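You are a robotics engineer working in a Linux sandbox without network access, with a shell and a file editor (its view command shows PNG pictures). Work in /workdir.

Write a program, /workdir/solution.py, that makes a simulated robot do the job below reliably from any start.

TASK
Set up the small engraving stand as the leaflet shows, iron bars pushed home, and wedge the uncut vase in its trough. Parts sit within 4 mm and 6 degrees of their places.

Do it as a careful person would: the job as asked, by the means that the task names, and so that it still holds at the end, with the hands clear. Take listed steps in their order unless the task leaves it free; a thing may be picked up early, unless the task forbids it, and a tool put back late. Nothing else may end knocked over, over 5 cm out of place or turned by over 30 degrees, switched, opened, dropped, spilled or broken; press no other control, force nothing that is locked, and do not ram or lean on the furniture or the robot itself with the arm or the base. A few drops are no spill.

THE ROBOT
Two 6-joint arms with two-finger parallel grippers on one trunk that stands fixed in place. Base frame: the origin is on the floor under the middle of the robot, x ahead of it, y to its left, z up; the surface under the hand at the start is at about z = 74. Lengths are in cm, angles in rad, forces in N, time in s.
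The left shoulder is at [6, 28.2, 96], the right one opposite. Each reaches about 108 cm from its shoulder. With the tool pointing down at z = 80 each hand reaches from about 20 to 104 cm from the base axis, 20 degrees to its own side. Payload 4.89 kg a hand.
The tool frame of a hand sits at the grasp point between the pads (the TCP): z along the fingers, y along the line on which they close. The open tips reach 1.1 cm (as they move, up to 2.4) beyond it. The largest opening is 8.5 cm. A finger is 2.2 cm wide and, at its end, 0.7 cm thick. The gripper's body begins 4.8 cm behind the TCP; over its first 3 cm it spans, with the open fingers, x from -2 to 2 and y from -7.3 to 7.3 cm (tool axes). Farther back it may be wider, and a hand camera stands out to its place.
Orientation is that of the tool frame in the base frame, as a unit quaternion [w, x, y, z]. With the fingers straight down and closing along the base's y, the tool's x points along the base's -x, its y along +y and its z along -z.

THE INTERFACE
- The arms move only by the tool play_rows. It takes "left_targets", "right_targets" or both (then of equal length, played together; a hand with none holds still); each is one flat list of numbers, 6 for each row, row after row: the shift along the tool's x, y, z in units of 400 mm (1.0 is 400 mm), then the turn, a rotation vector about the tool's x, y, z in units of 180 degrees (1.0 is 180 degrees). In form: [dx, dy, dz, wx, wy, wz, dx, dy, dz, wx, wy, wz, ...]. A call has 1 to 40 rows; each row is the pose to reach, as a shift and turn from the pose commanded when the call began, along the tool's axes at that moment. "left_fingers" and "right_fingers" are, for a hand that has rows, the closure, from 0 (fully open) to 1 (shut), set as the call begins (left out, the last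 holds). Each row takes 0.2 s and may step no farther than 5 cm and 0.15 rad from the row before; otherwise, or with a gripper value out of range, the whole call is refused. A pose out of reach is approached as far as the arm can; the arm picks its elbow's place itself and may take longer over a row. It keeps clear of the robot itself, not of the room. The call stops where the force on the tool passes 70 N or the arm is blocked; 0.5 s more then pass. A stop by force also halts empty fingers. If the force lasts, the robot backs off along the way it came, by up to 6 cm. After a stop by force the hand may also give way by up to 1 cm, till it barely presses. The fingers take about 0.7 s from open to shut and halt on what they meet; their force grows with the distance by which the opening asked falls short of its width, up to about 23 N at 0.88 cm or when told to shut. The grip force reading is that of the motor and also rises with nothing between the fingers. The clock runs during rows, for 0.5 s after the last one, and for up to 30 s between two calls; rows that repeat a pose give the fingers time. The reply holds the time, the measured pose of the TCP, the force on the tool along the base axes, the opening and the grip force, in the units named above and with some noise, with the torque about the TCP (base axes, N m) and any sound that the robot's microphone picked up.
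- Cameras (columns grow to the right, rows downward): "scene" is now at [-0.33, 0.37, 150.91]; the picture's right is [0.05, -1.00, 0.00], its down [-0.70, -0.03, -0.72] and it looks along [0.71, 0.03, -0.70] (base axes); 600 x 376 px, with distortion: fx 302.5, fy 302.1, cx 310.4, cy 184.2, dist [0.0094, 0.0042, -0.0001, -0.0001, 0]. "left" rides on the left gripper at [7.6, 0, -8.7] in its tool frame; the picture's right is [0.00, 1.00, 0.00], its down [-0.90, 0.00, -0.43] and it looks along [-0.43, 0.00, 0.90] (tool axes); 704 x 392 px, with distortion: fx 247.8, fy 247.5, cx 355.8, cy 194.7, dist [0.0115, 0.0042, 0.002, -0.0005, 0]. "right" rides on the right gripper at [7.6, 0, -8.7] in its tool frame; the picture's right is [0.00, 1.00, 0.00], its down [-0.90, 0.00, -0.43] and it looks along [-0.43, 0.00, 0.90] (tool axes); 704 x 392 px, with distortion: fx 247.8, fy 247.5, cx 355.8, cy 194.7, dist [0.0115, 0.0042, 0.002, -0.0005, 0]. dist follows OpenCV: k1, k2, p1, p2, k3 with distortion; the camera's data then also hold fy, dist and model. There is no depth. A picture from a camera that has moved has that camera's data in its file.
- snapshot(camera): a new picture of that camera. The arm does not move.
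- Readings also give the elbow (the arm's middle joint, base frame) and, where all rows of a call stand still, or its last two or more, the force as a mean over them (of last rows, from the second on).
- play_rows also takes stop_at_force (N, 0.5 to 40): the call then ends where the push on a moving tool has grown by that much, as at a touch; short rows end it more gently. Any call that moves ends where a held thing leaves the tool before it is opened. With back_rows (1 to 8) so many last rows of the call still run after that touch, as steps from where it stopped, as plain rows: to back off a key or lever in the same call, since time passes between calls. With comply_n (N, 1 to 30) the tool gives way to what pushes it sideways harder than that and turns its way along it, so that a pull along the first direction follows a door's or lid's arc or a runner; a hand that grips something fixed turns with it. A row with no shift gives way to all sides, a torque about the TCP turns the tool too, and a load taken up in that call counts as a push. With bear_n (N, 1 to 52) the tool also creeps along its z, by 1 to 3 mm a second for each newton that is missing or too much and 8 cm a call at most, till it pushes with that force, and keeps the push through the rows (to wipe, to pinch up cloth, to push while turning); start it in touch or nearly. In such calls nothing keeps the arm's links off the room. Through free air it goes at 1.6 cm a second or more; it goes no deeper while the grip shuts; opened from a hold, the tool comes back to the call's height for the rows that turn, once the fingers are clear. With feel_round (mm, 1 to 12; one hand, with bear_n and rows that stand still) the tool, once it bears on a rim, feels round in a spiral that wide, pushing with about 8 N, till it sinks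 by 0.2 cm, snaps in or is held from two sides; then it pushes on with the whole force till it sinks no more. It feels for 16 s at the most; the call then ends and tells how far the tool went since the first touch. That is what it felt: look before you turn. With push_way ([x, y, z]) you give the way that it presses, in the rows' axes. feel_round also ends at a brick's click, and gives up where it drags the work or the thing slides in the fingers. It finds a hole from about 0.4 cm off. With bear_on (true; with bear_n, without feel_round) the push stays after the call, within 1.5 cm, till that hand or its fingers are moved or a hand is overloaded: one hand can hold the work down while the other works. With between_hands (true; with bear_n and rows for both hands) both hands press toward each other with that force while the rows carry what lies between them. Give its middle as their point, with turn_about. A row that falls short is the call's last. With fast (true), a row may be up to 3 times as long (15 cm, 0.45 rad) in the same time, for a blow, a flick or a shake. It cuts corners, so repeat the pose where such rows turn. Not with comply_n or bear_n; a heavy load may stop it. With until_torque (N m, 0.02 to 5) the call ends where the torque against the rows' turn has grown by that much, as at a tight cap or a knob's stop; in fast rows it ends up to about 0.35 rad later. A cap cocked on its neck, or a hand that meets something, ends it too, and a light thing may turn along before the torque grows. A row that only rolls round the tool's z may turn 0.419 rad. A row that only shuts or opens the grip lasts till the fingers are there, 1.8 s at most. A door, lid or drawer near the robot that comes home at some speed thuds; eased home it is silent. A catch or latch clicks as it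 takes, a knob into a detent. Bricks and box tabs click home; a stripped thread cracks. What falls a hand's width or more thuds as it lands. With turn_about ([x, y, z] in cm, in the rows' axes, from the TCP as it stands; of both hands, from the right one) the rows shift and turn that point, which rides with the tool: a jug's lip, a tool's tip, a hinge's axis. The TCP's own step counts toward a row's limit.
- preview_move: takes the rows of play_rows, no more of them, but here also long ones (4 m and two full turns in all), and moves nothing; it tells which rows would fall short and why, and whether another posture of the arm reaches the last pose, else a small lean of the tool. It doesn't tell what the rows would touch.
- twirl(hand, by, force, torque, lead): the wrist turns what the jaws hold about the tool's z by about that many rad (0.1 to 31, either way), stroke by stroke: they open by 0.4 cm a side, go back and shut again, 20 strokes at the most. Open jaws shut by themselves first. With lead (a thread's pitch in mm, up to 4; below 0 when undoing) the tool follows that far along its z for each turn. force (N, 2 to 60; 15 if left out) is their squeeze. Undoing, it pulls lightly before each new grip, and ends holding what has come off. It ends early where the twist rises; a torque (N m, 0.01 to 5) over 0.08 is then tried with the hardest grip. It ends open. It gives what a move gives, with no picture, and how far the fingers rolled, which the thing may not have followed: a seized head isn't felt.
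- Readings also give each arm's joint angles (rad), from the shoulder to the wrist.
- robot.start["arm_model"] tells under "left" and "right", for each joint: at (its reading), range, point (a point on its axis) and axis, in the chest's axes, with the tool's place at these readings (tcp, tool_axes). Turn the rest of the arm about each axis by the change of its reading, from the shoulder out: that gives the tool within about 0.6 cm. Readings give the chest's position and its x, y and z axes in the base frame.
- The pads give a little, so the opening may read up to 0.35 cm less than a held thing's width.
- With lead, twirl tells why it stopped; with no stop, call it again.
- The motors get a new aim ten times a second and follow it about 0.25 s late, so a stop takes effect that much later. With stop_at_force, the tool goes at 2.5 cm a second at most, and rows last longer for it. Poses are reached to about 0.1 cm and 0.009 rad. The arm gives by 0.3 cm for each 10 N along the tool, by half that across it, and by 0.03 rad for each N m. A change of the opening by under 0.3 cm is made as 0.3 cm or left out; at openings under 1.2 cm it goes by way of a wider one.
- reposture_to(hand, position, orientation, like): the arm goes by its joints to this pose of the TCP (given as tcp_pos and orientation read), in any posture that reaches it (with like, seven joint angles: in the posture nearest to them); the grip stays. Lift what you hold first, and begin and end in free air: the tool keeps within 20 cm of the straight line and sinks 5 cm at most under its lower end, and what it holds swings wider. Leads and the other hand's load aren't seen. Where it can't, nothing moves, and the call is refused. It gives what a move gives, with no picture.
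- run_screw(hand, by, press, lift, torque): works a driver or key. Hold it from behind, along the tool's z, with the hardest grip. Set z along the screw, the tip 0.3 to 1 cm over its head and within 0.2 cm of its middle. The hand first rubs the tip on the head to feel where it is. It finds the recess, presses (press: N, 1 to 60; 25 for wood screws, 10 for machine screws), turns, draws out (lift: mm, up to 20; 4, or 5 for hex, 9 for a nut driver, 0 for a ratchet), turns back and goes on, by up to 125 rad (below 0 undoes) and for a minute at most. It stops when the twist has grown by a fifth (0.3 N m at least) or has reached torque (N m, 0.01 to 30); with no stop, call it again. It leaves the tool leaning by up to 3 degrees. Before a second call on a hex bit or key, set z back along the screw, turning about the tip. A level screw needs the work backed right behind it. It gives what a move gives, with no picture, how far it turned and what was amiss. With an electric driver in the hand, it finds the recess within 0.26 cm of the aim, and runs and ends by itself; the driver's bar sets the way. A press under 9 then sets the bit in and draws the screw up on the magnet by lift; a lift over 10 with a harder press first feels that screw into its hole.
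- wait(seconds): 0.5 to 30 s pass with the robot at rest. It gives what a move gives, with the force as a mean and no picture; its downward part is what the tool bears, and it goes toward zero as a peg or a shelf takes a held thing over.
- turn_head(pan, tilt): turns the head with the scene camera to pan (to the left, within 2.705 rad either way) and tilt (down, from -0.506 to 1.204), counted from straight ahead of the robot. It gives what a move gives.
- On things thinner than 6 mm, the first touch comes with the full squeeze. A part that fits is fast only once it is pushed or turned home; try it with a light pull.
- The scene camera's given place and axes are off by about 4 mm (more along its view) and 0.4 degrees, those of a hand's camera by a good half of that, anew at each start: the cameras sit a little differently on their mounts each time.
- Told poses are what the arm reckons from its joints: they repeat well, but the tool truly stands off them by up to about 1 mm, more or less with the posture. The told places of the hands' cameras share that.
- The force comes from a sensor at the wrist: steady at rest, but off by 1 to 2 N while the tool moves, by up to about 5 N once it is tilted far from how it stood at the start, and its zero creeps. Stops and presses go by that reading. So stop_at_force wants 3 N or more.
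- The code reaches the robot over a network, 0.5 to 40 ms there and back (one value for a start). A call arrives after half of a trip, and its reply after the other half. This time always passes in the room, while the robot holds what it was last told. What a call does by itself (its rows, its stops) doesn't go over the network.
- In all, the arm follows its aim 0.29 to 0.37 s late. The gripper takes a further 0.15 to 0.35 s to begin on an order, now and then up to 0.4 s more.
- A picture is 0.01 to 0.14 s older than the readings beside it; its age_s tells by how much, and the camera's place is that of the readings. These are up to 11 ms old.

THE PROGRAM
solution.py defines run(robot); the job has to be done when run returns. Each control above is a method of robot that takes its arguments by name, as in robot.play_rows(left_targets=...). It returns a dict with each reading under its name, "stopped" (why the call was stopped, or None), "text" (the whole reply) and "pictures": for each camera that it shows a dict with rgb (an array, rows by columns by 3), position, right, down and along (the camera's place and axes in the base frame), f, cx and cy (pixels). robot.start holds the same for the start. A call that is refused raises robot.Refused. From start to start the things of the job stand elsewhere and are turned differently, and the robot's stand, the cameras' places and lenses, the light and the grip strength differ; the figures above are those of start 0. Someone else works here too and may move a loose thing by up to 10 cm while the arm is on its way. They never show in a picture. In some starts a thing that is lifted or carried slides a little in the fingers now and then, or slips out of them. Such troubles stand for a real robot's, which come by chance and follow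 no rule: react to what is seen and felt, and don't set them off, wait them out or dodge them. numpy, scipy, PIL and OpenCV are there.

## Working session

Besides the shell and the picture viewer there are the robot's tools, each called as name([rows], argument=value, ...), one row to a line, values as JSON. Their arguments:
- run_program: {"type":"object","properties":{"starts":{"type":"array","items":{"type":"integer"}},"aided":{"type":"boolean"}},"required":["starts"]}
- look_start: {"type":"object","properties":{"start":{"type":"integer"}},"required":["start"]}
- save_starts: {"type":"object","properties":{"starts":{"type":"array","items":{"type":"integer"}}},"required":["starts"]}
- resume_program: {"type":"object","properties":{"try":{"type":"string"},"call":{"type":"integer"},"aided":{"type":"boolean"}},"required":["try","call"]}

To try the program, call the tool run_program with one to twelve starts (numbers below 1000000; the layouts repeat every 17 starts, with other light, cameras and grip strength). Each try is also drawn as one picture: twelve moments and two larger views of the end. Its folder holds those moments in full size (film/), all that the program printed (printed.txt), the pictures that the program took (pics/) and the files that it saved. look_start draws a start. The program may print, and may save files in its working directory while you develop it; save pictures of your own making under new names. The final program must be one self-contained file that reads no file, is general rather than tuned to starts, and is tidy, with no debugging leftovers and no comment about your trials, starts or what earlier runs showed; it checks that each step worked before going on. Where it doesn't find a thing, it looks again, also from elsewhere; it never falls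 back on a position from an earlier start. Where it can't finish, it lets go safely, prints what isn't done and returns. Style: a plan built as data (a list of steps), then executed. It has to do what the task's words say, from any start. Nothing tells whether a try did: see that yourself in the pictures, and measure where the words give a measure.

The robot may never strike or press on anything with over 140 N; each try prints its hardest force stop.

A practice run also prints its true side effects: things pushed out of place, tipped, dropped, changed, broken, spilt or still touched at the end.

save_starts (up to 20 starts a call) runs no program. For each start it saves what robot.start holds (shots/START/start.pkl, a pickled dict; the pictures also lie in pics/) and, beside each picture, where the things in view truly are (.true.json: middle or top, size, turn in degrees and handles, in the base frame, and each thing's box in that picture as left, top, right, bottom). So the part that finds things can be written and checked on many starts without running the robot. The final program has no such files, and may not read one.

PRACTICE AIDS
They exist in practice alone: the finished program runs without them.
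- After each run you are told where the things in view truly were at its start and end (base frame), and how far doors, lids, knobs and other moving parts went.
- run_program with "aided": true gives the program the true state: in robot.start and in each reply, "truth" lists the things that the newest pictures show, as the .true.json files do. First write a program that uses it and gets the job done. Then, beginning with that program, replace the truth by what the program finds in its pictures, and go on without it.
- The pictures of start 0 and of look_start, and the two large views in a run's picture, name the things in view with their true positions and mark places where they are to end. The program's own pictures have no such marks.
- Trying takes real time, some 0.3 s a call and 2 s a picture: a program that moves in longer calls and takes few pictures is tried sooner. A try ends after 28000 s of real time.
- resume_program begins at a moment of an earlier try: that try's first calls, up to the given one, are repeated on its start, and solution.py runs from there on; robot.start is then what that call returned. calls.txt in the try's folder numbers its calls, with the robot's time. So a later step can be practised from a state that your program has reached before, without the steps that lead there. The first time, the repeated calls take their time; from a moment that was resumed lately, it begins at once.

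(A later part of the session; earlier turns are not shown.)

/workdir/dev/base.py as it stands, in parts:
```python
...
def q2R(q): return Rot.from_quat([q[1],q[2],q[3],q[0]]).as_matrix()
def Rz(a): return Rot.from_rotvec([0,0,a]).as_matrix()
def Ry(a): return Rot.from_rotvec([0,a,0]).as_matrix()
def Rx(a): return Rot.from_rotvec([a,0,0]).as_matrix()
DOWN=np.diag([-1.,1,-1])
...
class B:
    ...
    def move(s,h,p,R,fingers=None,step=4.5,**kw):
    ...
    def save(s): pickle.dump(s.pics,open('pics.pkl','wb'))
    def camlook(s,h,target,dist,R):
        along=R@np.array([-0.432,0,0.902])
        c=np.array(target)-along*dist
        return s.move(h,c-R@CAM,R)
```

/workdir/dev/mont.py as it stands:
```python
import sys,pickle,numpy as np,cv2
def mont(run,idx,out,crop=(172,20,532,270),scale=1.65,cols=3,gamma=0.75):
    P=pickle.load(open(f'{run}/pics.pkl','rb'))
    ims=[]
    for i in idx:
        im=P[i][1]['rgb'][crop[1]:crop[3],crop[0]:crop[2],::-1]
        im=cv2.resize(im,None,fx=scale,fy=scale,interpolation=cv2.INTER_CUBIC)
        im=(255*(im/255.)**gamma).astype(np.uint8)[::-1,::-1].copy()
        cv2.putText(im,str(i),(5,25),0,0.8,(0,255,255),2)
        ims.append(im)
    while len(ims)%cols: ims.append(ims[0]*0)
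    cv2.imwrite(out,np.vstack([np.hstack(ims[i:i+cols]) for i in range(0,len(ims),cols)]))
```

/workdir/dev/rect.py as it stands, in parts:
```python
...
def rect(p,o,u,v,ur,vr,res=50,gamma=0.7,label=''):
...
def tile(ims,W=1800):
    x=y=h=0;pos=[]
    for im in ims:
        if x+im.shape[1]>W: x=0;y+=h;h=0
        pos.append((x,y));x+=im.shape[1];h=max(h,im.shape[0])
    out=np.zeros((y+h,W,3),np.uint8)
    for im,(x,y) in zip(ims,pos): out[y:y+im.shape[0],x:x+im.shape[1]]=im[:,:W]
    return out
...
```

View /tmp/a.png

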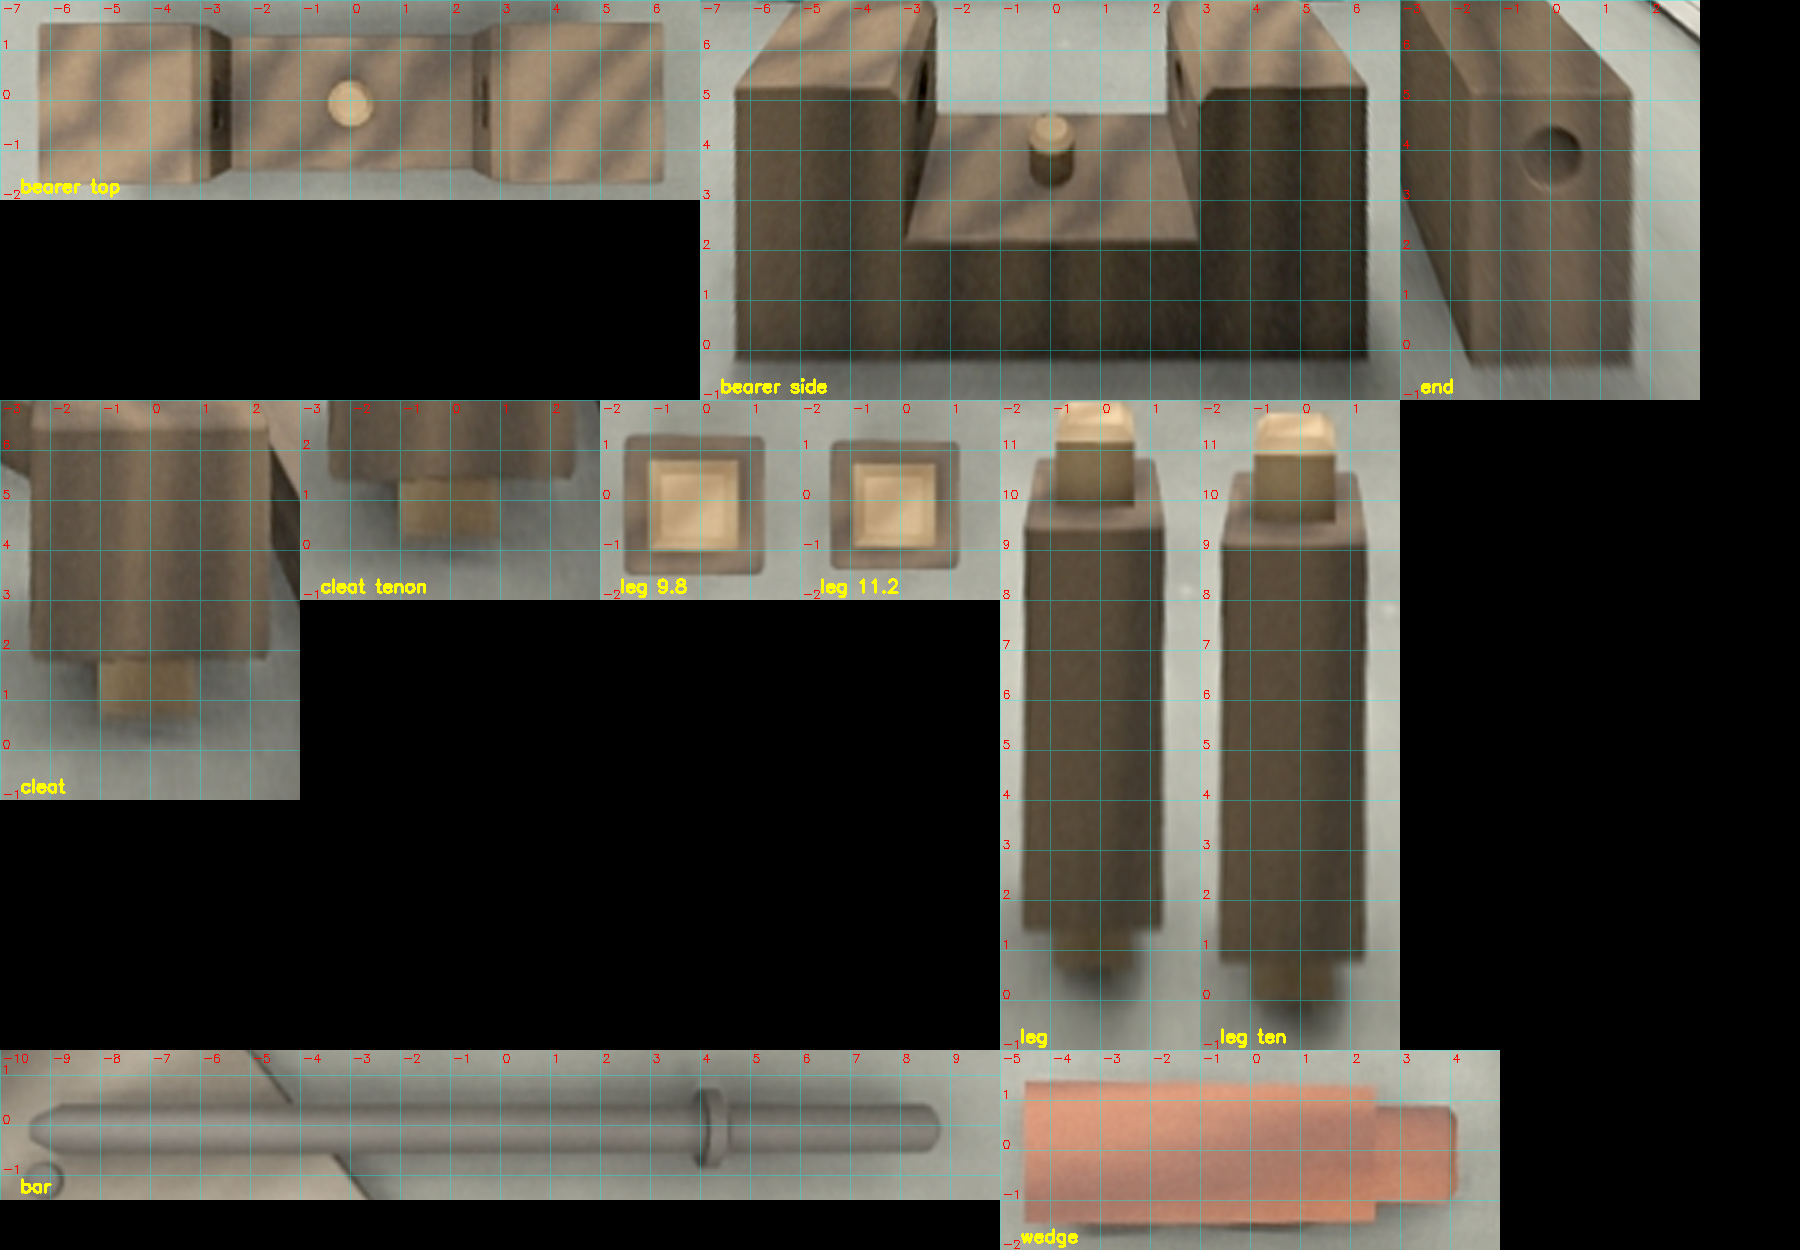

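```bash
cd /workdir
cat > dev/kin.py <<'EOF'
class Kin:
    def __init__(s,model,chest):
        P=np.array(model['point']);A=np.array(model['axis']);s.rng=np.array(model['range'])[[0,1,3,4,5,6]]
        s.m=1.0 if A[0,2]>0 else -1.0
        s.S=np.array(chest)+[P[0,0],P[0,1],P[1,2]]
        n=A[1];f=np.cross(n,[0,0,1])
        pl=lambda p:np.array([p@f,p[2]])
        s.l1=np.linalg.norm(pl(P[3]-P[1]));s.l2=np.linalg.norm(pl(P[4]-P[3]))
        s.d=(P[5]-P[0])@n
        s.l3=abs((P[6]-P[5])@A[5]); s.l4=abs((np.array(model['tcp'])-P[5])@A[6])
    def fk(s,q):
        R=Rz(s.m*q[0]); a=q[1];b=a+q[2]
        e=s.l1*np.array([np.sin(a),0,np.cos(a)]); w=e+s.l2*np.array([np.sin(b),0,np.cos(b)])
        R1=R@Ry(b-q[3]); W=s.S+R@(w+[0,s.d,0])+R1[:,0]*s.l3
        R2=R1@Rx(-s.m*(q[4]-np.pi/2))@Rz(-s.m*q[5])@DOWN
        return W+R2[:,2]*s.l4,R2
    def ik(s,p,R):
        W=np.array(p)-R[:,2]*s.l4-s.S; rho=np.hypot(W[0],W[1])
        if rho<20: return None
        phi=np.arctan2(W[1],W[0])-np.arcsin(s.d/rho)
        R0=Rz(phi); W=R0.T@W; Rl=R0.T@R; z=Rl[:,2]
        psi=np.arctan2(-z[0],-z[2]); a6=np.array([np.cos(psi),0,-np.sin(psi)])
        w=W-a6*s.l3; D2=w[0]**2+w[2]**2; c=(D2-s.l1**2-s.l2**2)/(2*s.l1*s.l2)
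        if abs(c)>1: return None
        q3=np.arccos(c); q2=np.arctan2(w[0],w[2])-np.arctan2(s.l2*np.sin(q3),s.l1+s.l2*c)
        t=np.arcsin(np.clip(z[1],-1,1))
        M=(Ry(psi)@Rx(t)).T@Rl@DOWN
        q=np.array([s.m*phi,q2,q3,q2+q3-psi,np.pi/2-s.m*t,-s.m*np.arctan2(M[1,0],M[0,0])])
        return q
EOF
python3 -c "
exec(open('dev/base.py').read());exec(open('dev/kin.py').read())
P=pickle.load(open('runs/004_start1/pics.pkl','rb'));st=pickle.load(open('shots/1/start.pkl','rb'))
K={h:Kin(st['arm_model'][h],st['chest position']) for h in ['left','right']}
print(vars(K['left']))
for h,_,_,r in P[::2]:
    q=np.array(r[h+'_joint angles'])[[0,1,3,4,5,6]];p,R=K[h].fk(q);R0=q2R(r[h+'_orientation'])
    print(h,np.round(p-r[h+'_tcp_pos'],2),round(Rot.from_matrix(R.T@R0).magnitude(),4),np.round(K[h].ik(r[h+'_tcp_pos'],R0)-q,3))
for h,p,_,r in P[::4]:
    R0=q2R(r[h+'_orientation']);print(np.round(R0.T@(p['position']-np.array(r[h+'_tcp_pos'])),3),np.round(R0.T@p['along'],4),np.round(R0.T@p['right'],4),p['position'],p['along'],p['age_s'])
"
```

```text
{'rng': array([[-2.96706,  2.96706],
       [-1.65806,  1.95477],
       [ 0.03491,  2.86234],
       [-1.15192,  4.76475],
       [-2.96706,  2.96706],
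       [-3.05433,  3.05433]]), 'm': -1.0, 'S': array([ 6.  , 42.  , 96.01]), 'l1': np.float64(42.503806705086966), 'l2': np.float64(39.20375604044236), 'd': np.float64(-13.397252), 'l3': np.float64(10.000906999999994), 'l4': np.float64(24.201047)}Traceback (most recent call last):
  File "<string>", line 7, in <module>
    q=np.array(r[h+'_joint angles'])[[0,1,3,4,5,6]];p,R=K[h].fk(q);R0=q2R(r[h+'_orientation'])
               ~^^^^^^^^^^^^^^^^^^^
KeyError: 'right_joint angles'
```

```bash
cd /workdir; python3 -c "
exec(open('dev/base.py').read());exec(open('dev/kin.py').read())
P=pickle.load(open('runs/004_start1/pics.pkl','rb'));st=pickle.load(open('shots/1/start.pkl','rb'))
print({k:v for k,v in P[0][3].items() if k!='truth'}); print({k:v for k,v in P[0][1].items() if k!='rgb'})
K={h:Kin(st['arm_model'][h],st['chest position']) for h in ['left','right']}
import re
L=[l for l in open('runs/004_start1/printed.txt') if l.startswith('move')]
for l in L[::7]:
    h=l.split()[1];a=re.findall(r'\[([^\]]*)\]',l);p=np.array(a[0].split(),float)+np.array(a[1].split(),float);q=np.array(eval(a[-1]))[[0,1,3,4,5,6]]
    p1,R=K[h].fk(q);print(h,np.round(p1-p,2),np.round(K[h].ik(p1,R)-q,4), np.round(R[:,0],2),np.round(R[:,2],2))
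"
```

```text
{'stopped': None, 'text': 'taken', 'taken': ''}
{'position': array([62.02, -7.92, 94.35]), 'right': array([7.4e-03, 1.0e+00, 3.0e-04]), 'down': array([ 1.    , -0.0074, -0.0047]), 'along': array([-4.7e-03,  3.0e-04, -1.0e+00]), 'f': 247.8, 'cx': 355.8, 'cy': 194.7, 'fy': 247.5, 'dist': array([ 0.0115,  0.0042,  0.002 , -0.0005,  0.    ]), 'model': 'radial', 'age_s': 0.047}
left [ 0.03 -0.01  0.06] [-0.  0.  0.  0.  0. -0.] [-1. -0. -0.] [ 0. -0. -1.]
right [0.01 0.01 0.07] [-0. -0.  0.  0.  0. -0.] [-0.94  0.   -0.33] [ 0.33 -0.   -0.94]
right [-0.05  0.02 -0.08] [ 0. -0.  0.  0.  0. -0.] [-0.31  0.86 -0.41] [ 0.14 -0.39 -0.91]
right [-0.   -0.02  0.01] [0. 0. 0. 0. 0. 0.] [-0.91 -0.01 -0.41] [ 0.41 -0.01 -0.91]
right [-0.05  0.   -0.  ] [ 0. -0.  0.  0.  0.  0.] [-0.9   0.    0.43] [-0.43  0.   -0.9 ]
right [-0.02  0.03 -0.04] [-0.  0.  0.  0.  0. -0.] [-0.9   0.01  0.44] [-0.44  0.   -0.9 ]
right [ 0.08 -0.03  0.02] [-0.  0. -0.  0.  0.  0.] [ 0.    0.94 -0.33] [-0.   -0.33 -0.94]
right [-0.01 -0.02 -0.02] [0. 0. 0. 0. 0. 0.] [-1. -0.  0.] [-0. -0. -1.]
left [0.01 0.04 0.08] [ 0.  0. -0.  0.  0.  0.] [-0.7   0.57  0.43] [-0.34  0.27 -0.9 ]
left [-0.02 -0.09  0.04] [ 0.  0. -0.  0.  0.  0.] [-0.18 -0.98 -0.08] [ 0.02  0.07 -1.  ]
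```

```bash
cd /workdir; cat > dev/e3.py <<'EOF'
def run(robot):
    b=B(robot)
    D=np.radians
    def grip(h,w): 
        b.last=robot.play_rows(**{h+'_targets':[0.]*6,h+'_fingers':float(np.clip(1-w/8.5,0,1))}); print('grip',w,b.last[h+'_finger_gap'],b.last[h+'_grasp_force'],b.last['time'])
    def snap(h):
        b.last=robot.wait(seconds=0.5); b.snap(h); b.pics[-1][3].update({k:v for k,v in b.last.items() if k!='pictures'})
    T=np.array([58,-8,104.])
    RL=Rz(D(-60))@Ry(D(25.6-90))@DOWN
    b.move('right',T,Rz(D(-60))@DOWN)
    b.camlook('left',T+[0,0,6],22,RL)
    for w in [8.5,5.6,2.8,0]:
        grip('right',w); snap('left'); snap('right')
    for w in [1,2,3,4,5,6,7,8,7,6,5,4,3,2,1,3.5,3.7,3.9,4.1]: grip('right',w)
    b.move('right',T,Rz(D(30))@DOWN); snap('left')
    # small corrections
    for k in range(8):
        d=[0,0,0]; d[k%3]=0.05/40*(1 if k<4 else -1)
        b.last=robot.play_rows(right_targets=d+[0,0,0]); print(d,b.last['right_tcp_pos'],b.last['right_orientation'])
    for k in range(3):
        b.last=robot.wait(seconds=0.5); print(b.last['right_tcp_pos'],b.last['right_orientation'],b.last['right_ft_force'])
    b.camlook('left',T+[0,0,-3],18,RL)
    def show(c,yaw,z,w,gz,views):
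        R=Rz(D(yaw))@DOWN
        grip('right',w+1.8)
        b.move('right',[c[0],c[1],100],R); b.move('right',[c[0],c[1],z],R); grip('right',0); snap('right')
        b.move('right',[c[0],c[1],100],R); b.last=robot.wait(seconds=0.5); print('weight',b.last['right_ft_force'],b.last['right_wrist_torque']); snap('right')
        for yw,tilt in views:
            Rv=Rot.from_rotvec(D(tilt)*np.array([np.cos(D(30)),np.sin(D(30)),0])).as_matrix()@Rz(D(yw))@DOWN
            b.move('right',T+[0,0,-3]-Rv[:,2]*gz,Rv); snap('left')
        b.move('right',[c[0],c[1],100],R); b.move('right',[c[0],c[1],z+0.05],R); grip('right',w+1.8); b.move('right',[c[0],c[1],100],R)
    show([75.3,-7.1],78,78.9,3.2,2,[(30,0),(30,60),(-60,0)]) if False else None
    show([75.3,-7.1],78,77.2,3.2,1,[(30,0),(30,60),(-60,0)])
    show([50.4,-15.5],4,80.0,2.4,3,[(30,0),(30,60),(-60,0)])
    show([51.9,-32.2],2,77.1,2.8,1.5,[(30,0),(30,60),(-60,0),(120,0),(210-360,0)])
    show([61.6,-41.5],0,77.6,5.6,1.5,[(30,0),(30,50)])
    b.save()
EOF
cat dev/base.py dev/e3.py > solution.py
```

```text
(no output)
```

run_program(starts=[1], aided=true)

```text
start 1: the program ran to its end; ended at 186 s after 151 calls; force stops 1, the hardest at 171 N; side effects: none; picture: runs/005_start1/film.png
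truly, at the start (base frame, cm): stand leg middle [49.4, 28.2, 79.6], turned 132.0 degrees; stand leg middle [73.2, -24.5, 79.6], turned -50.0 degrees; stand leg middle [59.8, 27.0, 79.6], turned 157.0 degrees; stand leg middle [78.4, 24.3, 79.6], turned 23.0 degrees; cross bearer middle [75.3, -7.1, 76.7], turned -12.0 degrees; cross bearer middle [46.8, -24.1, 76.7], turned -53.0 degrees; trough plank middle [61.6, -41.5, 76.1], turned 0.0 degrees; iron bar middle [52.8, 21.6, 76.0], turned -90.0 degrees; iron bar middle [49.9, 11.4, 74.9], turned -39.0 degrees; cleat middle [50.4, -15.5, 77.3], turned 94.0 degrees; uncut vase middle [57.5, -49.5, 77.9], turned -90.0 degrees; wedge middle [51.9, -32.2, 75.4], turned -178.0 degrees; leaflet middle [94.7, -11.9, 87.3], turned -101.0 degrees
truly, at the end (base frame, cm): stand leg middle [49.4, 28.2, 79.6], turned 132.0 degrees; stand leg middle [73.2, -24.5, 79.6], turned -50.0 degrees; stand leg middle [78.4, 24.3, 79.6], turned 23.0 degrees; cross bearer middle [75.3, -7.0, 76.7], turned -12.0 degrees; cross bearer middle [46.8, -24.1, 76.7], turned -53.0 degrees; trough plank middle [61.6, -41.5, 76.1], turned 0.0 degrees; iron bar middle [52.8, 21.6, 76.0], turned -90.0 degrees; iron bar middle [49.9, 11.4, 74.9], turned -39.0 degrees; cleat middle [50.6, -15.5, 77.3], turned 94.0 degrees; uncut vase middle [57.5, -49.5, 77.9], turned -90.0 degrees; wedge middle [58.2, -10.8, 78.4], turned 121.0 degrees
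826, 1.566, -0.161]
move right [ 58.65  -9.12 101.75] err [ 0.01 -0.03  0.01] 0.002 None F [1.3, 0.1, -0.8] gap 2.79 j [0.021, 0.463, 0.0, 1.466, 1.236, 0.71, -0.831]
move right [ 58.   -8.  102.5] err [ 0.05 -0.01  0.02] 0.01 None F [0.6, 0.2, 0.0] gap 2.79 j [0.363, 0.304, 0.0, 1.52, 1.827, 1.576, 1.403]
move right [ 58.   -8.  102.5] err [-0.03  0.03 -0.1 ] 0.004 None F [0.4, 0.2, 0.3] gap 2.79 j [0.363, 0.305, 0.0, 1.52, 1.822, 1.571, -1.73]
move right [ 58.   -8.  102.5] err [-0.05  0.    0.02] 0.245 None F [0.4, -0.1, -0.1] gap 2.79 j [0.361, 0.304, 0.0, 1.52, 1.82, 1.569, -3.06]
move right [ 51.9 -32.2 100. ] err [ 5.98 24.3   2.52] 2.899 None F [0.6, -0.2, 0.0] gap 2.79 j [0.363, 0.304, 0.0, 1.52, 1.822, 1.569, -3.056]
move right [ 51.9  -32.2   77.15] err [ 5.98 24.29 25.35] 2.892 None F [0.2, 0.0, 0.3] gap 2.79 j [0.367, 0.304, 0.0, 1.522, 1.824, 1.58, -3.06]
grip 4.6 4.6 0.1 158.9
move right [ 51.9 -32.2 100. ] err [ 5.87 24.29  2.42] 2.892 None F [0.2, 0.0, 0.8] gap 4.6 j [0.368, 0.302, 0.0, 1.525, 1.827, 1.58, -3.06]
grip 7.3999999999999995 7.39 0.1 161.0
move right [ 61.6 -41.5 100. ] err [-3.83 33.59  2.42] 2.857 None F [0.5, 0.0, 0.9] gap 7.39 j [0.368, 0.302, 0.0, 1.525, 1.827, 1.58, -3.06]
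move right [ 61.6 -41.5  77.6] err [-3.83 33.59 24.82] 2.857 None F [0.5, 0.1, 1.0] gap 7.39 j [0.368, 0.302, 0.0, 1.525, 1.827, 1.58, -3.06]
grip 0 0.0 25.5 164.7
move right [ 61.6 -41.5 100. ] err [-3.87 33.61  2.37] 2.857 None F [0.4, 0.3, 1.1] gap 0.0 j [0.37, 0.304, 0.0, 1.525, 1.826, 1.581, -3.058]
weight [0.3, 0.1, 1.0] [-0.03, 0.03, 0.01]
move right [ 58.   -8.  102.5] err [-0.01  0.01 -0.03] 0.009 None F [0.0, 0.2, 0.7] gap 0.0 j [0.365, 0.305, 0.0, 1.518, 1.82, 1.576, -0.166]
move right [ 58.57  -9.   101.96] err [ 0.01 -0.01  0.05] 0.004 None F [1.0, 0.1, -0.3] gap 0.0 j [0.058, 0.405, 0.0, 1.499, 1.415, 0.817, -0.66]
move right [ 61.6 -41.5 100. ] err [-0.12 -0.01 -0.09] 0.008 None F [0.5, 0.0, 0.7] gap 0.0 j [-0.237, 0.168, 0.0, 1.765, 1.934, 1.566, -0.234]
move right [ 61.6  -41.5   77.65] err [ 0.05 -0.04  2.26] 0.006 stopped in row 5 (right hand): the force on the tool passed its limit at 171 N (the readings are from after the stop); the commanded pose is now the measured one F [-1.4, -0.3, 8.5] gap 0.71 j [-0.236, 0.459, 0.0, 1.981, 2.436, 1.569, -0.232]
grip 7.3999999999999995 7.43 0.1 184.1
move right [ 61.6 -41.5 100. ] err [ 0.07 -0.06 -0.09] 0.008 None F [0.2, -0.1, 0.3] gap 7.43 j [-0.234, 0.178, 0.0, 1.749, 1.916, 1.573, -0.232]
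```

```bash
cd /workdir; sed -n 3,50p runs/005_start1/printed.txt | cut -c1-150; grep -A0 weight runs/005_start1/printed.txt; python3 -c "
import sys;sys.path.insert(0,'dev')
from rect import *
from scipy.spatial.transform import Rotation as Rot
PP=pickle.load(open('runs/005_start1/pics.pkl','rb'));P=[x[1] for x in PP]
def fr(i):
    r=PP[i][3];q=r['right_orientation'];return np.array(r['right_tcp_pos']),Rot.from_quat([q[1],q[2],q[3],q[0]]).as_matrix()
ims=[]
for i in [0,2,4]:
    p,R=fr(i);ims.append(rect(P[i],p-1.1*R[:,0]*np.sign(R[:,0]@P[i]['along']),R[:,1],-R[:,2],(-8,8),(-3,17),res=36,gamma=0.5))
p,R=fr(6);ims.append(rect(P[6],p-1.1*R[:,0]*np.sign(R[:,0]@P[6]['along']),R[:,1],-R[:,2],(-8,8),(-3,17),res=36,gamma=0.5))
p,R=fr(8);ims.append(rect(P[8],p,R[:,0],-R[:,2],(-8,13),(-3,19),res=36,gamma=0.5))
cv2.imwrite('/tmp/a.png',tile(ims))
"
```

```text
grip 8.5 8.53 0.1 7.8
grip 5.6 5.65 0.1 11.5
grip 2.8 2.83 0.0 14.9
grip 0 0.0 23.6 18.6
grip 1 1.01 0.0 22.0
grip 2 1.99 0.1 23.3
grip 3 3.0 0.1 24.6
grip 4 3.99 0.1 25.8
grip 5 5.0 0.1 27.1
grip 6 6.01 0.0 28.4
grip 7 6.99 0.1 29.7
grip 8 7.96 0.0 30.9
grip 7 6.99 0.1 32.2
grip 6 6.01 0.0 33.5
grip 5 5.0 0.0 34.8
grip 4 3.99 0.1 35.8
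grip 3 3.0 0.0 37.1
grip 2 1.99 0.0 38.4
grip 1 1.01 0.0 39.7
grip 3.5 3.49 0.0 41.1
grip 3.7 3.8 0.1 42.7
grip 3.9 3.8 0.0 43.5
grip 4.1 4.07 0.1 45.1
move right [ 58.  -8. 104.] err [ 0.01 -0.01 -0.02] 0.003 None F [0.0, -0.3, 0.4] gap 4.07 j [0.361, 0.295, 0.0, 1.494, 1.789, 1.569, -0.164]
[0.00125, 0, 0] [58.01, -8.01, 103.98] [0.0, -0.259, 0.966, 0.001]
[0, 0.00125, 0] [57.9, -8.0, 103.98] [0.0, -0.259, 0.966, 0.001]
[0, 0, 0.00125] [57.91, -8.0, 103.98] [0.0, -0.259, 0.966, 0.001]
[0.00125, 0, 0] [57.91, -8.0, 103.98] [0.0, -0.259, 0.966, 0.001]
[0, -0.00125, 0] [57.91, -8.0, 103.98] [0.0, -0.259, 0.966, 0.001]
[0, 0, -0.00125] [57.91, -8.0, 103.98] [0.0, -0.259, 0.966, 0.001]
[-0.00125, 0, 0] [57.91, -8.0, 103.98] [0.0, -0.259, 0.966, 0.001]
[0, -0.00125, 0] [57.97, -8.09, 104.0] [0.0, -0.259, 0.966, 0.001]
[57.96, -8.08, 104.0] [0.0, -0.259, 0.966, 0.001] [0.1, 0.0, 0.5]
[57.96, -8.08, 104.0] [0.0, -0.259, 0.966, 0.001] [-0.1, -0.1, 0.5]
[57.96, -8.08, 104.0] [0.0, -0.259, 0.966, 0.001] [0.1, -0.1, 0.4]
move left [ 54.56  -2.05 104.1 ] err [ 0.06 -0.04  0.04] 0.004 None F [1.6, 2.5, 2.3] gap 8.53 j [0.291, 0.307, 0.0, 2.145, 3.44, 0.908, -0.386]
grip 5.0 5.0 0.0 62.1
move right [ 75.3  -7.1 100. ] err [0.05 0.04 0.01] 0.003 None F [0.3, 0.1, 0.3] gap 5.0 j [0.293, 0.703, 0.0, 0.976, 1.681, 1.571, -1.07]
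move right [75.3 -7.1 77.2] err [-0.09 -0.05 -0.04] 0.003 None F [0.3, 0.2, 0.8] gap 5.0 j [0.293, 0.899, 0.0, 1.237, 2.136, 1.571, -1.068]
grip 0 3.19 31.9 68.0
move right [ 75.3  -7.1 100. ] err [0.07 0.01 0.03] 0.002 None F [0.5, -0.3, -0.7] gap 3.19 j [0.293, 0.705, 0.0, 0.97, 1.674, 1.571, -1.068]
weight [0.4, -0.2, -0.7] [0.01, 0.04, 0.0]
move right [ 58.  -8. 102.] err [ 0.   -0.01  0.02] 0.004 None F [0.4, 0.1, -0.3] gap 3.19 j [0.361, 0.305, 0.0, 1.531, 1.838, 1.571, -0.157]
move right [ 58.43  -8.75 101.5 ] err [-0.02  0.07  0.06] 0.001 None F [0.8, 0.2, -1.9] gap 3.19 j [0.028, 0.463, 0.0, 1.473, 1.244, 0.705, -0.824]
move right [ 58.  -8. 102.] err [-0.03 -0.01 -0.04] 0.003 None F [0.2, -0.2, -0.4] gap 3.19 j [0.361, 0.307, 0.0, 1.531, 1.836, 1.571, 1.407]
move right [ 75.3  -7.1 100. ] err [ 0.07 -0.06 -0.03] 0.007 None F [-0.2, 0.0, -0.3] gap 3.19 j [0.291, 0.705, 0.0, 0.97, 1.672, 1.569, -1.063]
move right [75.3  -7.1  77.25] err [-0.02  0.    0.05] 0.007 None F [0.5, -0.1, -0.5] gap 3.19 j [0.291, 0.897, 0.0, 1.239, 2.142, 1.566, -1.07]
grip 5.0 5.0 0.1 91.4
weight [0.4, -0.2, -0.7] [0.01, 0.04, 0.0]
--
weight [-0.1, 0.2, -0.2] [-0.02, 0.0, 0.01]
--
weight [0.2, 0.5, -0.2] [-0.07, 0.01, 0.0]
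--
weight [0.3, 0.1, 1.0] [-0.03, 0.03, 0.01]
```

View /tmp/a.png

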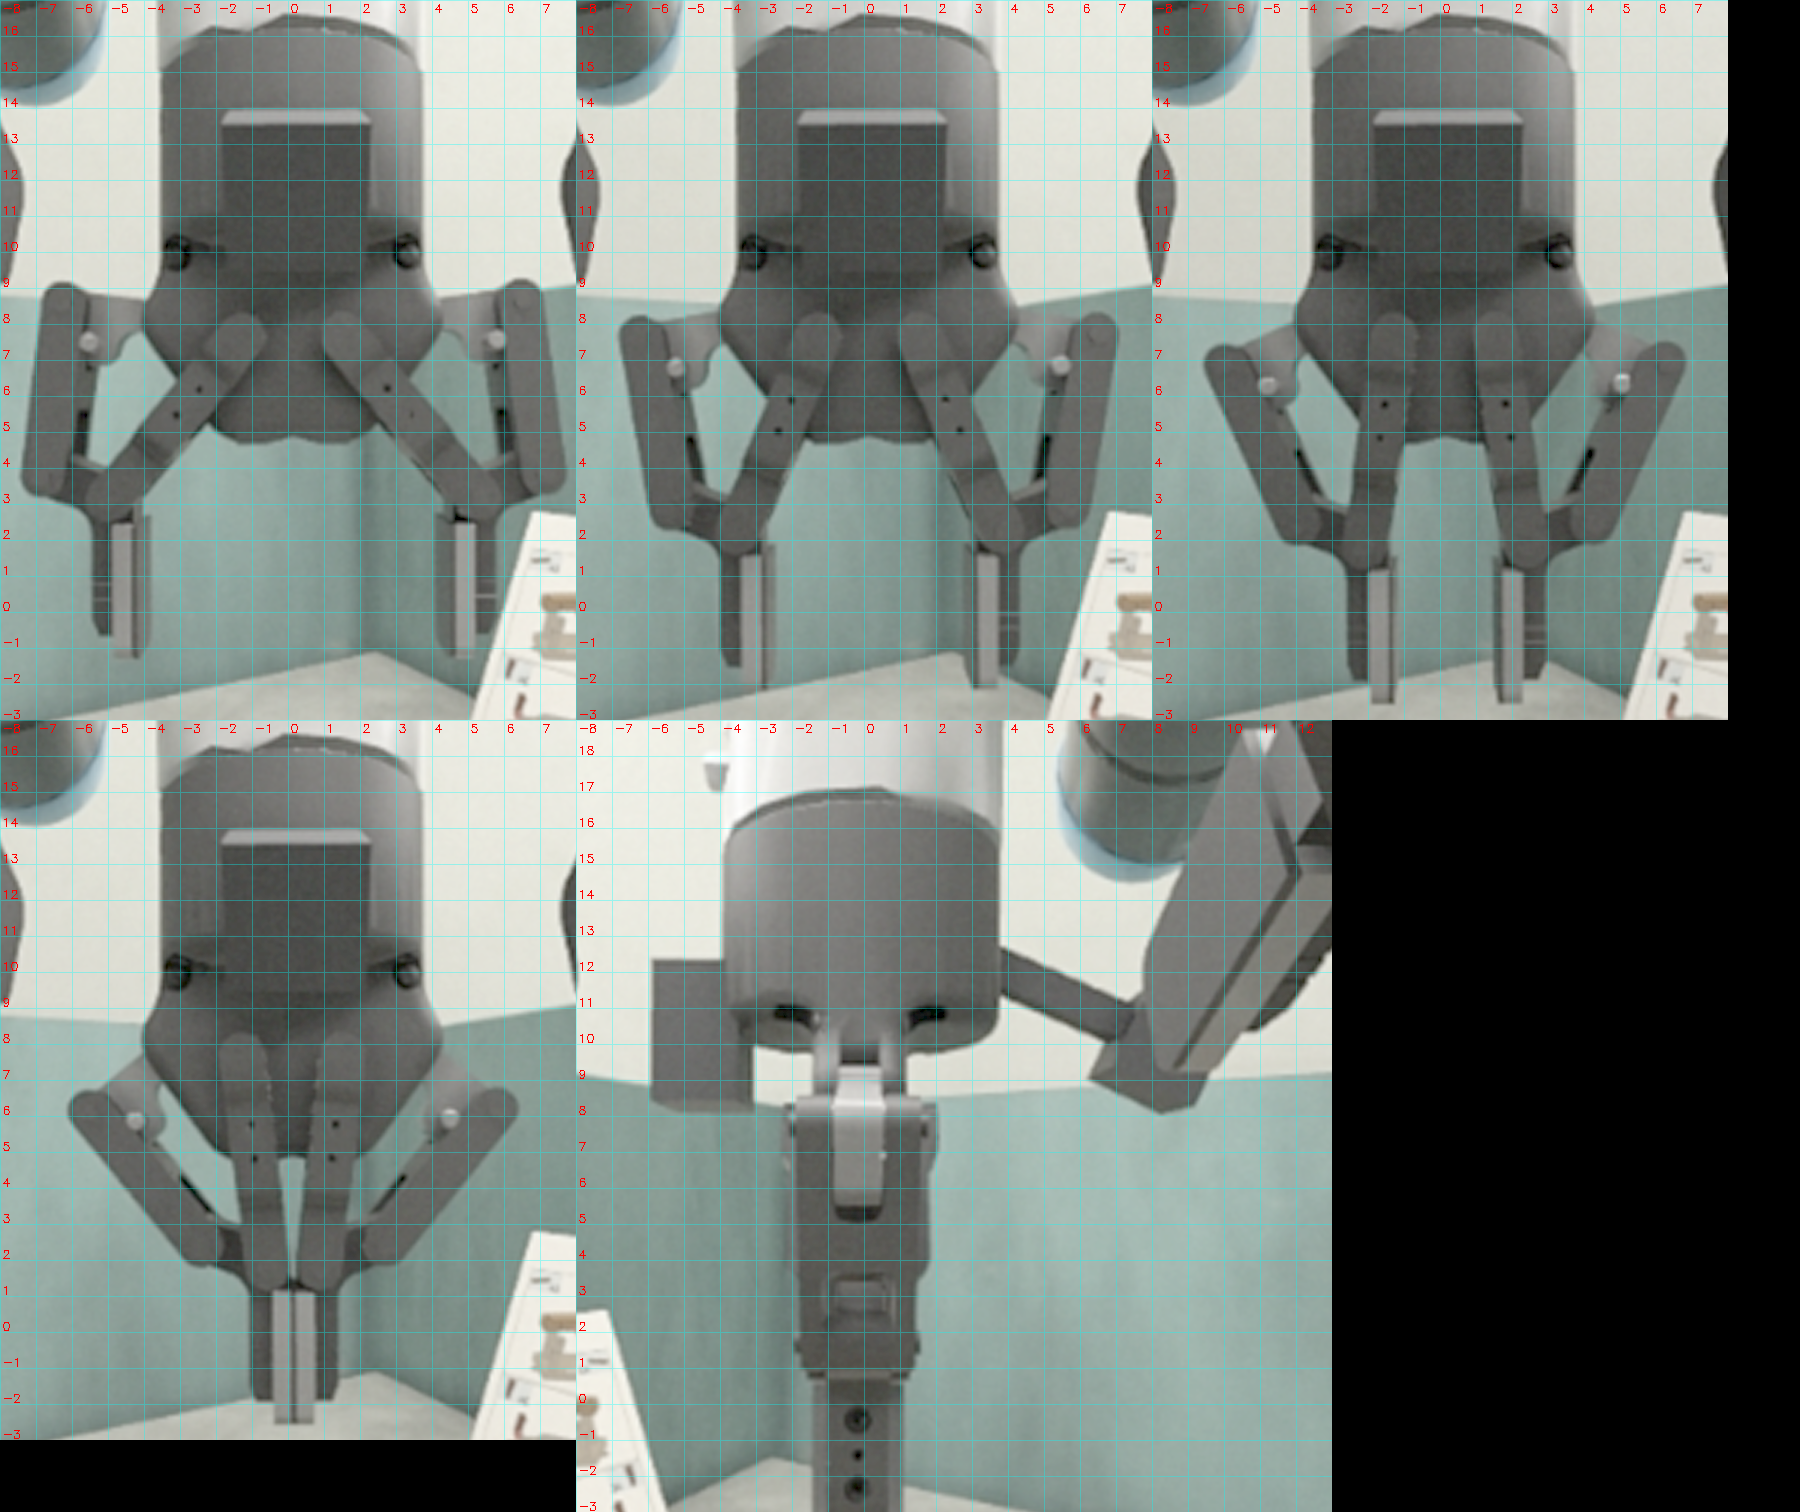

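```bash
cd /workdir; python3 -c "
import sys;sys.path.insert(0,'dev')
from mont import *
P=pickle.load(open('runs/005_start1/pics.pkl','rb'));print([(i,p[0]) for i,p in enumerate(P)])
mont('runs/005_start1',[9,11,12,13,14,16,17,18,19,21,22,23,24,25,26],'/tmp/a.png',crop=(212,70,502,300),scale=1.55,cols=4,gamma=0.55)
"
```

```text
[(0, 'left'), (1, 'right'), (2, 'left'), (3, 'right'), (4, 'left'), (5, 'right'), (6, 'left'), (7, 'right'), (8, 'left'), (9, 'right'), (10, 'right'), (11, 'left'), (12, 'left'), (13, 'left'), (14, 'right'), (15, 'right'), (16, 'left'), (17, 'left'), (18, 'left'), (19, 'right'), (20, 'right'), (21, 'left'), (22, 'left'), (23, 'left'), (24, 'left'), (25, 'left'), (26, 'right'), (27, 'right'), (28, 'left'), (29, 'left')]
```

View /tmp/a.png

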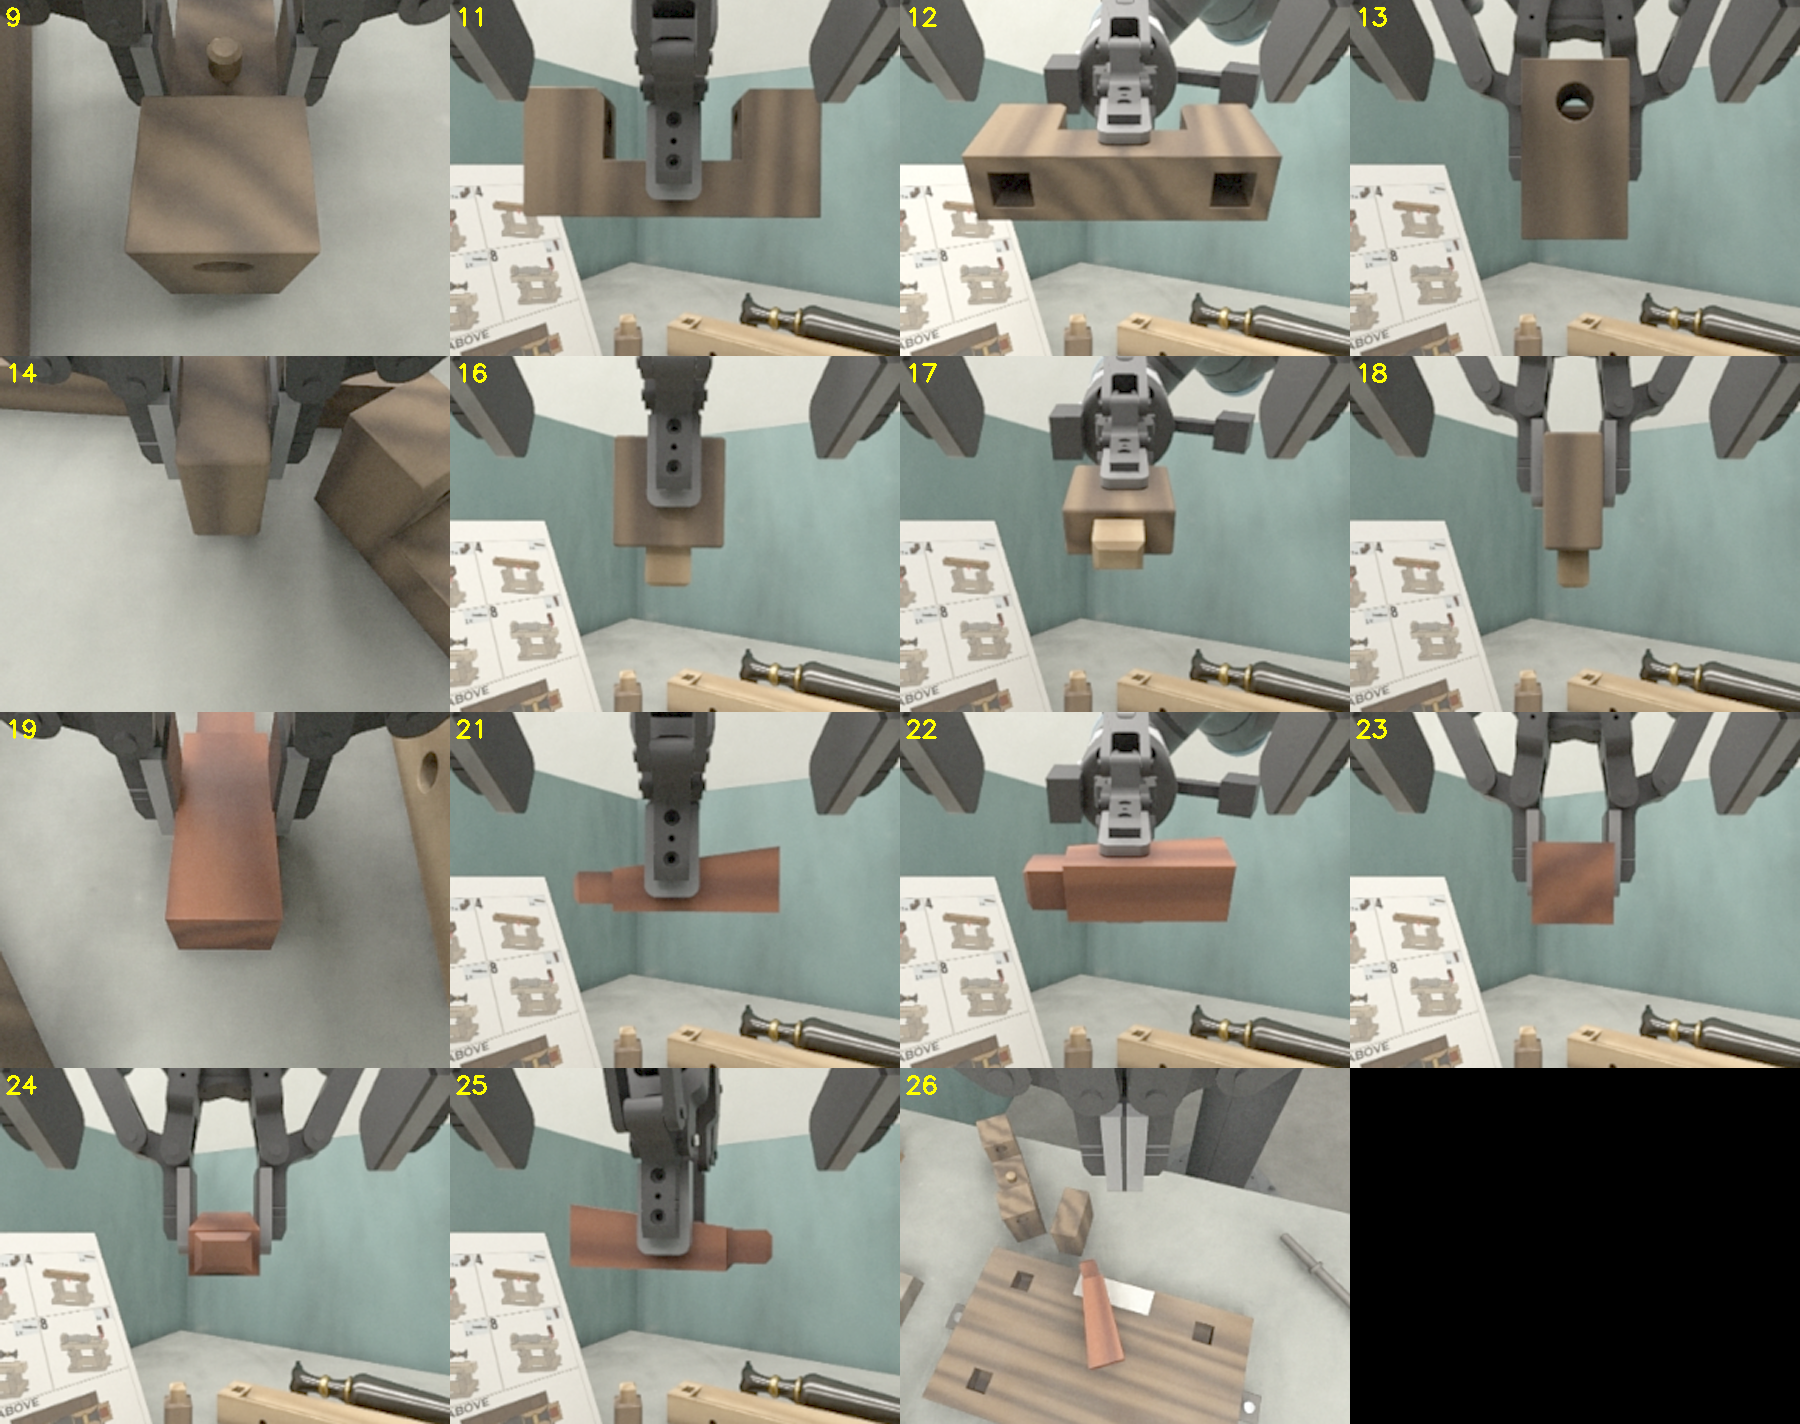

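```bash
cd /workdir; python3 -c "
import sys;sys.path.insert(0,'dev')
from rect import *
from scipy.spatial.transform import Rotation as Rot
PP=pickle.load(open('runs/005_start1/pics.pkl','rb'));P=[x[1] for x in PP]
def fr(i):
    r=PP[i][3];q=r['right_orientation'];return np.array(r['right_tcp_pos']),Rot.from_quat([q[1],q[2],q[3],q[0]]).as_matrix()
ims=[]
def side(i,d,ur,vr,res=50):
    p,R=fr(i);ims.append(rect(P[i],p-d*R[:,1]*np.sign(R[:,1]@P[i]['along']),R[:,0],-R[:,2],ur,vr,res=res,gamma=0.55,label=str(i)))
def front(i,d,ur,vr,res=50):
    p,R=fr(i);ims.append(rect(P[i],p-d*R[:,0]*np.sign(R[:,0]@P[i]['along']),R[:,1],-R[:,2],ur,vr,res=res,gamma=0.55,label=str(i)))
side(21,1.4,(-5,5),(-4,1));side(21,1.0,(-5,0),(-4,1));front(24,4.2,(-2,2),(-4,1))
p,R=fr(12);ims.append(rect(P[12],p+3.2*R[:,2],R[:,0],R[:,1],(-7,7),(-2.5,2.5),gamma=0.55))
side(16,1.2,(-3,3),(-7,1.5),40);side(16,0.7,(-2,2),(-7,1.5),40);front(18,2.4,(-2,2),(-7,1.5),40);front(18,1.0,(-2,2),(-7,1.5),40);front(13,6.2,(-2,2),(-4,3),48)
P=[x[1] for x in pickle.load(open('runs/004_start1/pics.pkl','rb'))]
X=np.array([1.,0,0]);Y=np.array([0,1.,0])
ims.append(rect(P[10],[61.6,-41.5,78.2],X,Y,(-16.5,-10),(-3.5,3.5)))
ims.append(rect(P[11],[61.6,-41.5,78.2],X,Y,(10,16.5),(-3.5,3.5)))
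ims.append(rect(P[13],[61.6,-41.5+2.8,74],X,Z,(-16.5,16.5),(-1,5),res=54))
ims.append(rect(P[14],[57.5,-49.5,77.9],X,Y,(-14,14),(-4,4),res=45))
ims.append(rect(P[13],[61.6+12,-41.5,74],Y,Z,(-4,4),(2,5),res=60))
ims.append(rect(P[0],[62,-9.5,76.4],-Y,X,(-14,14),(-8,8),res=40))
ims.append(rect(P[1],[62,-9.5,76.4],-Y,X,(-14,14),(-8,8),res=24))
cv2.imwrite('/tmp/a.png',tile(ims))
"
```

```text
(no output)
```

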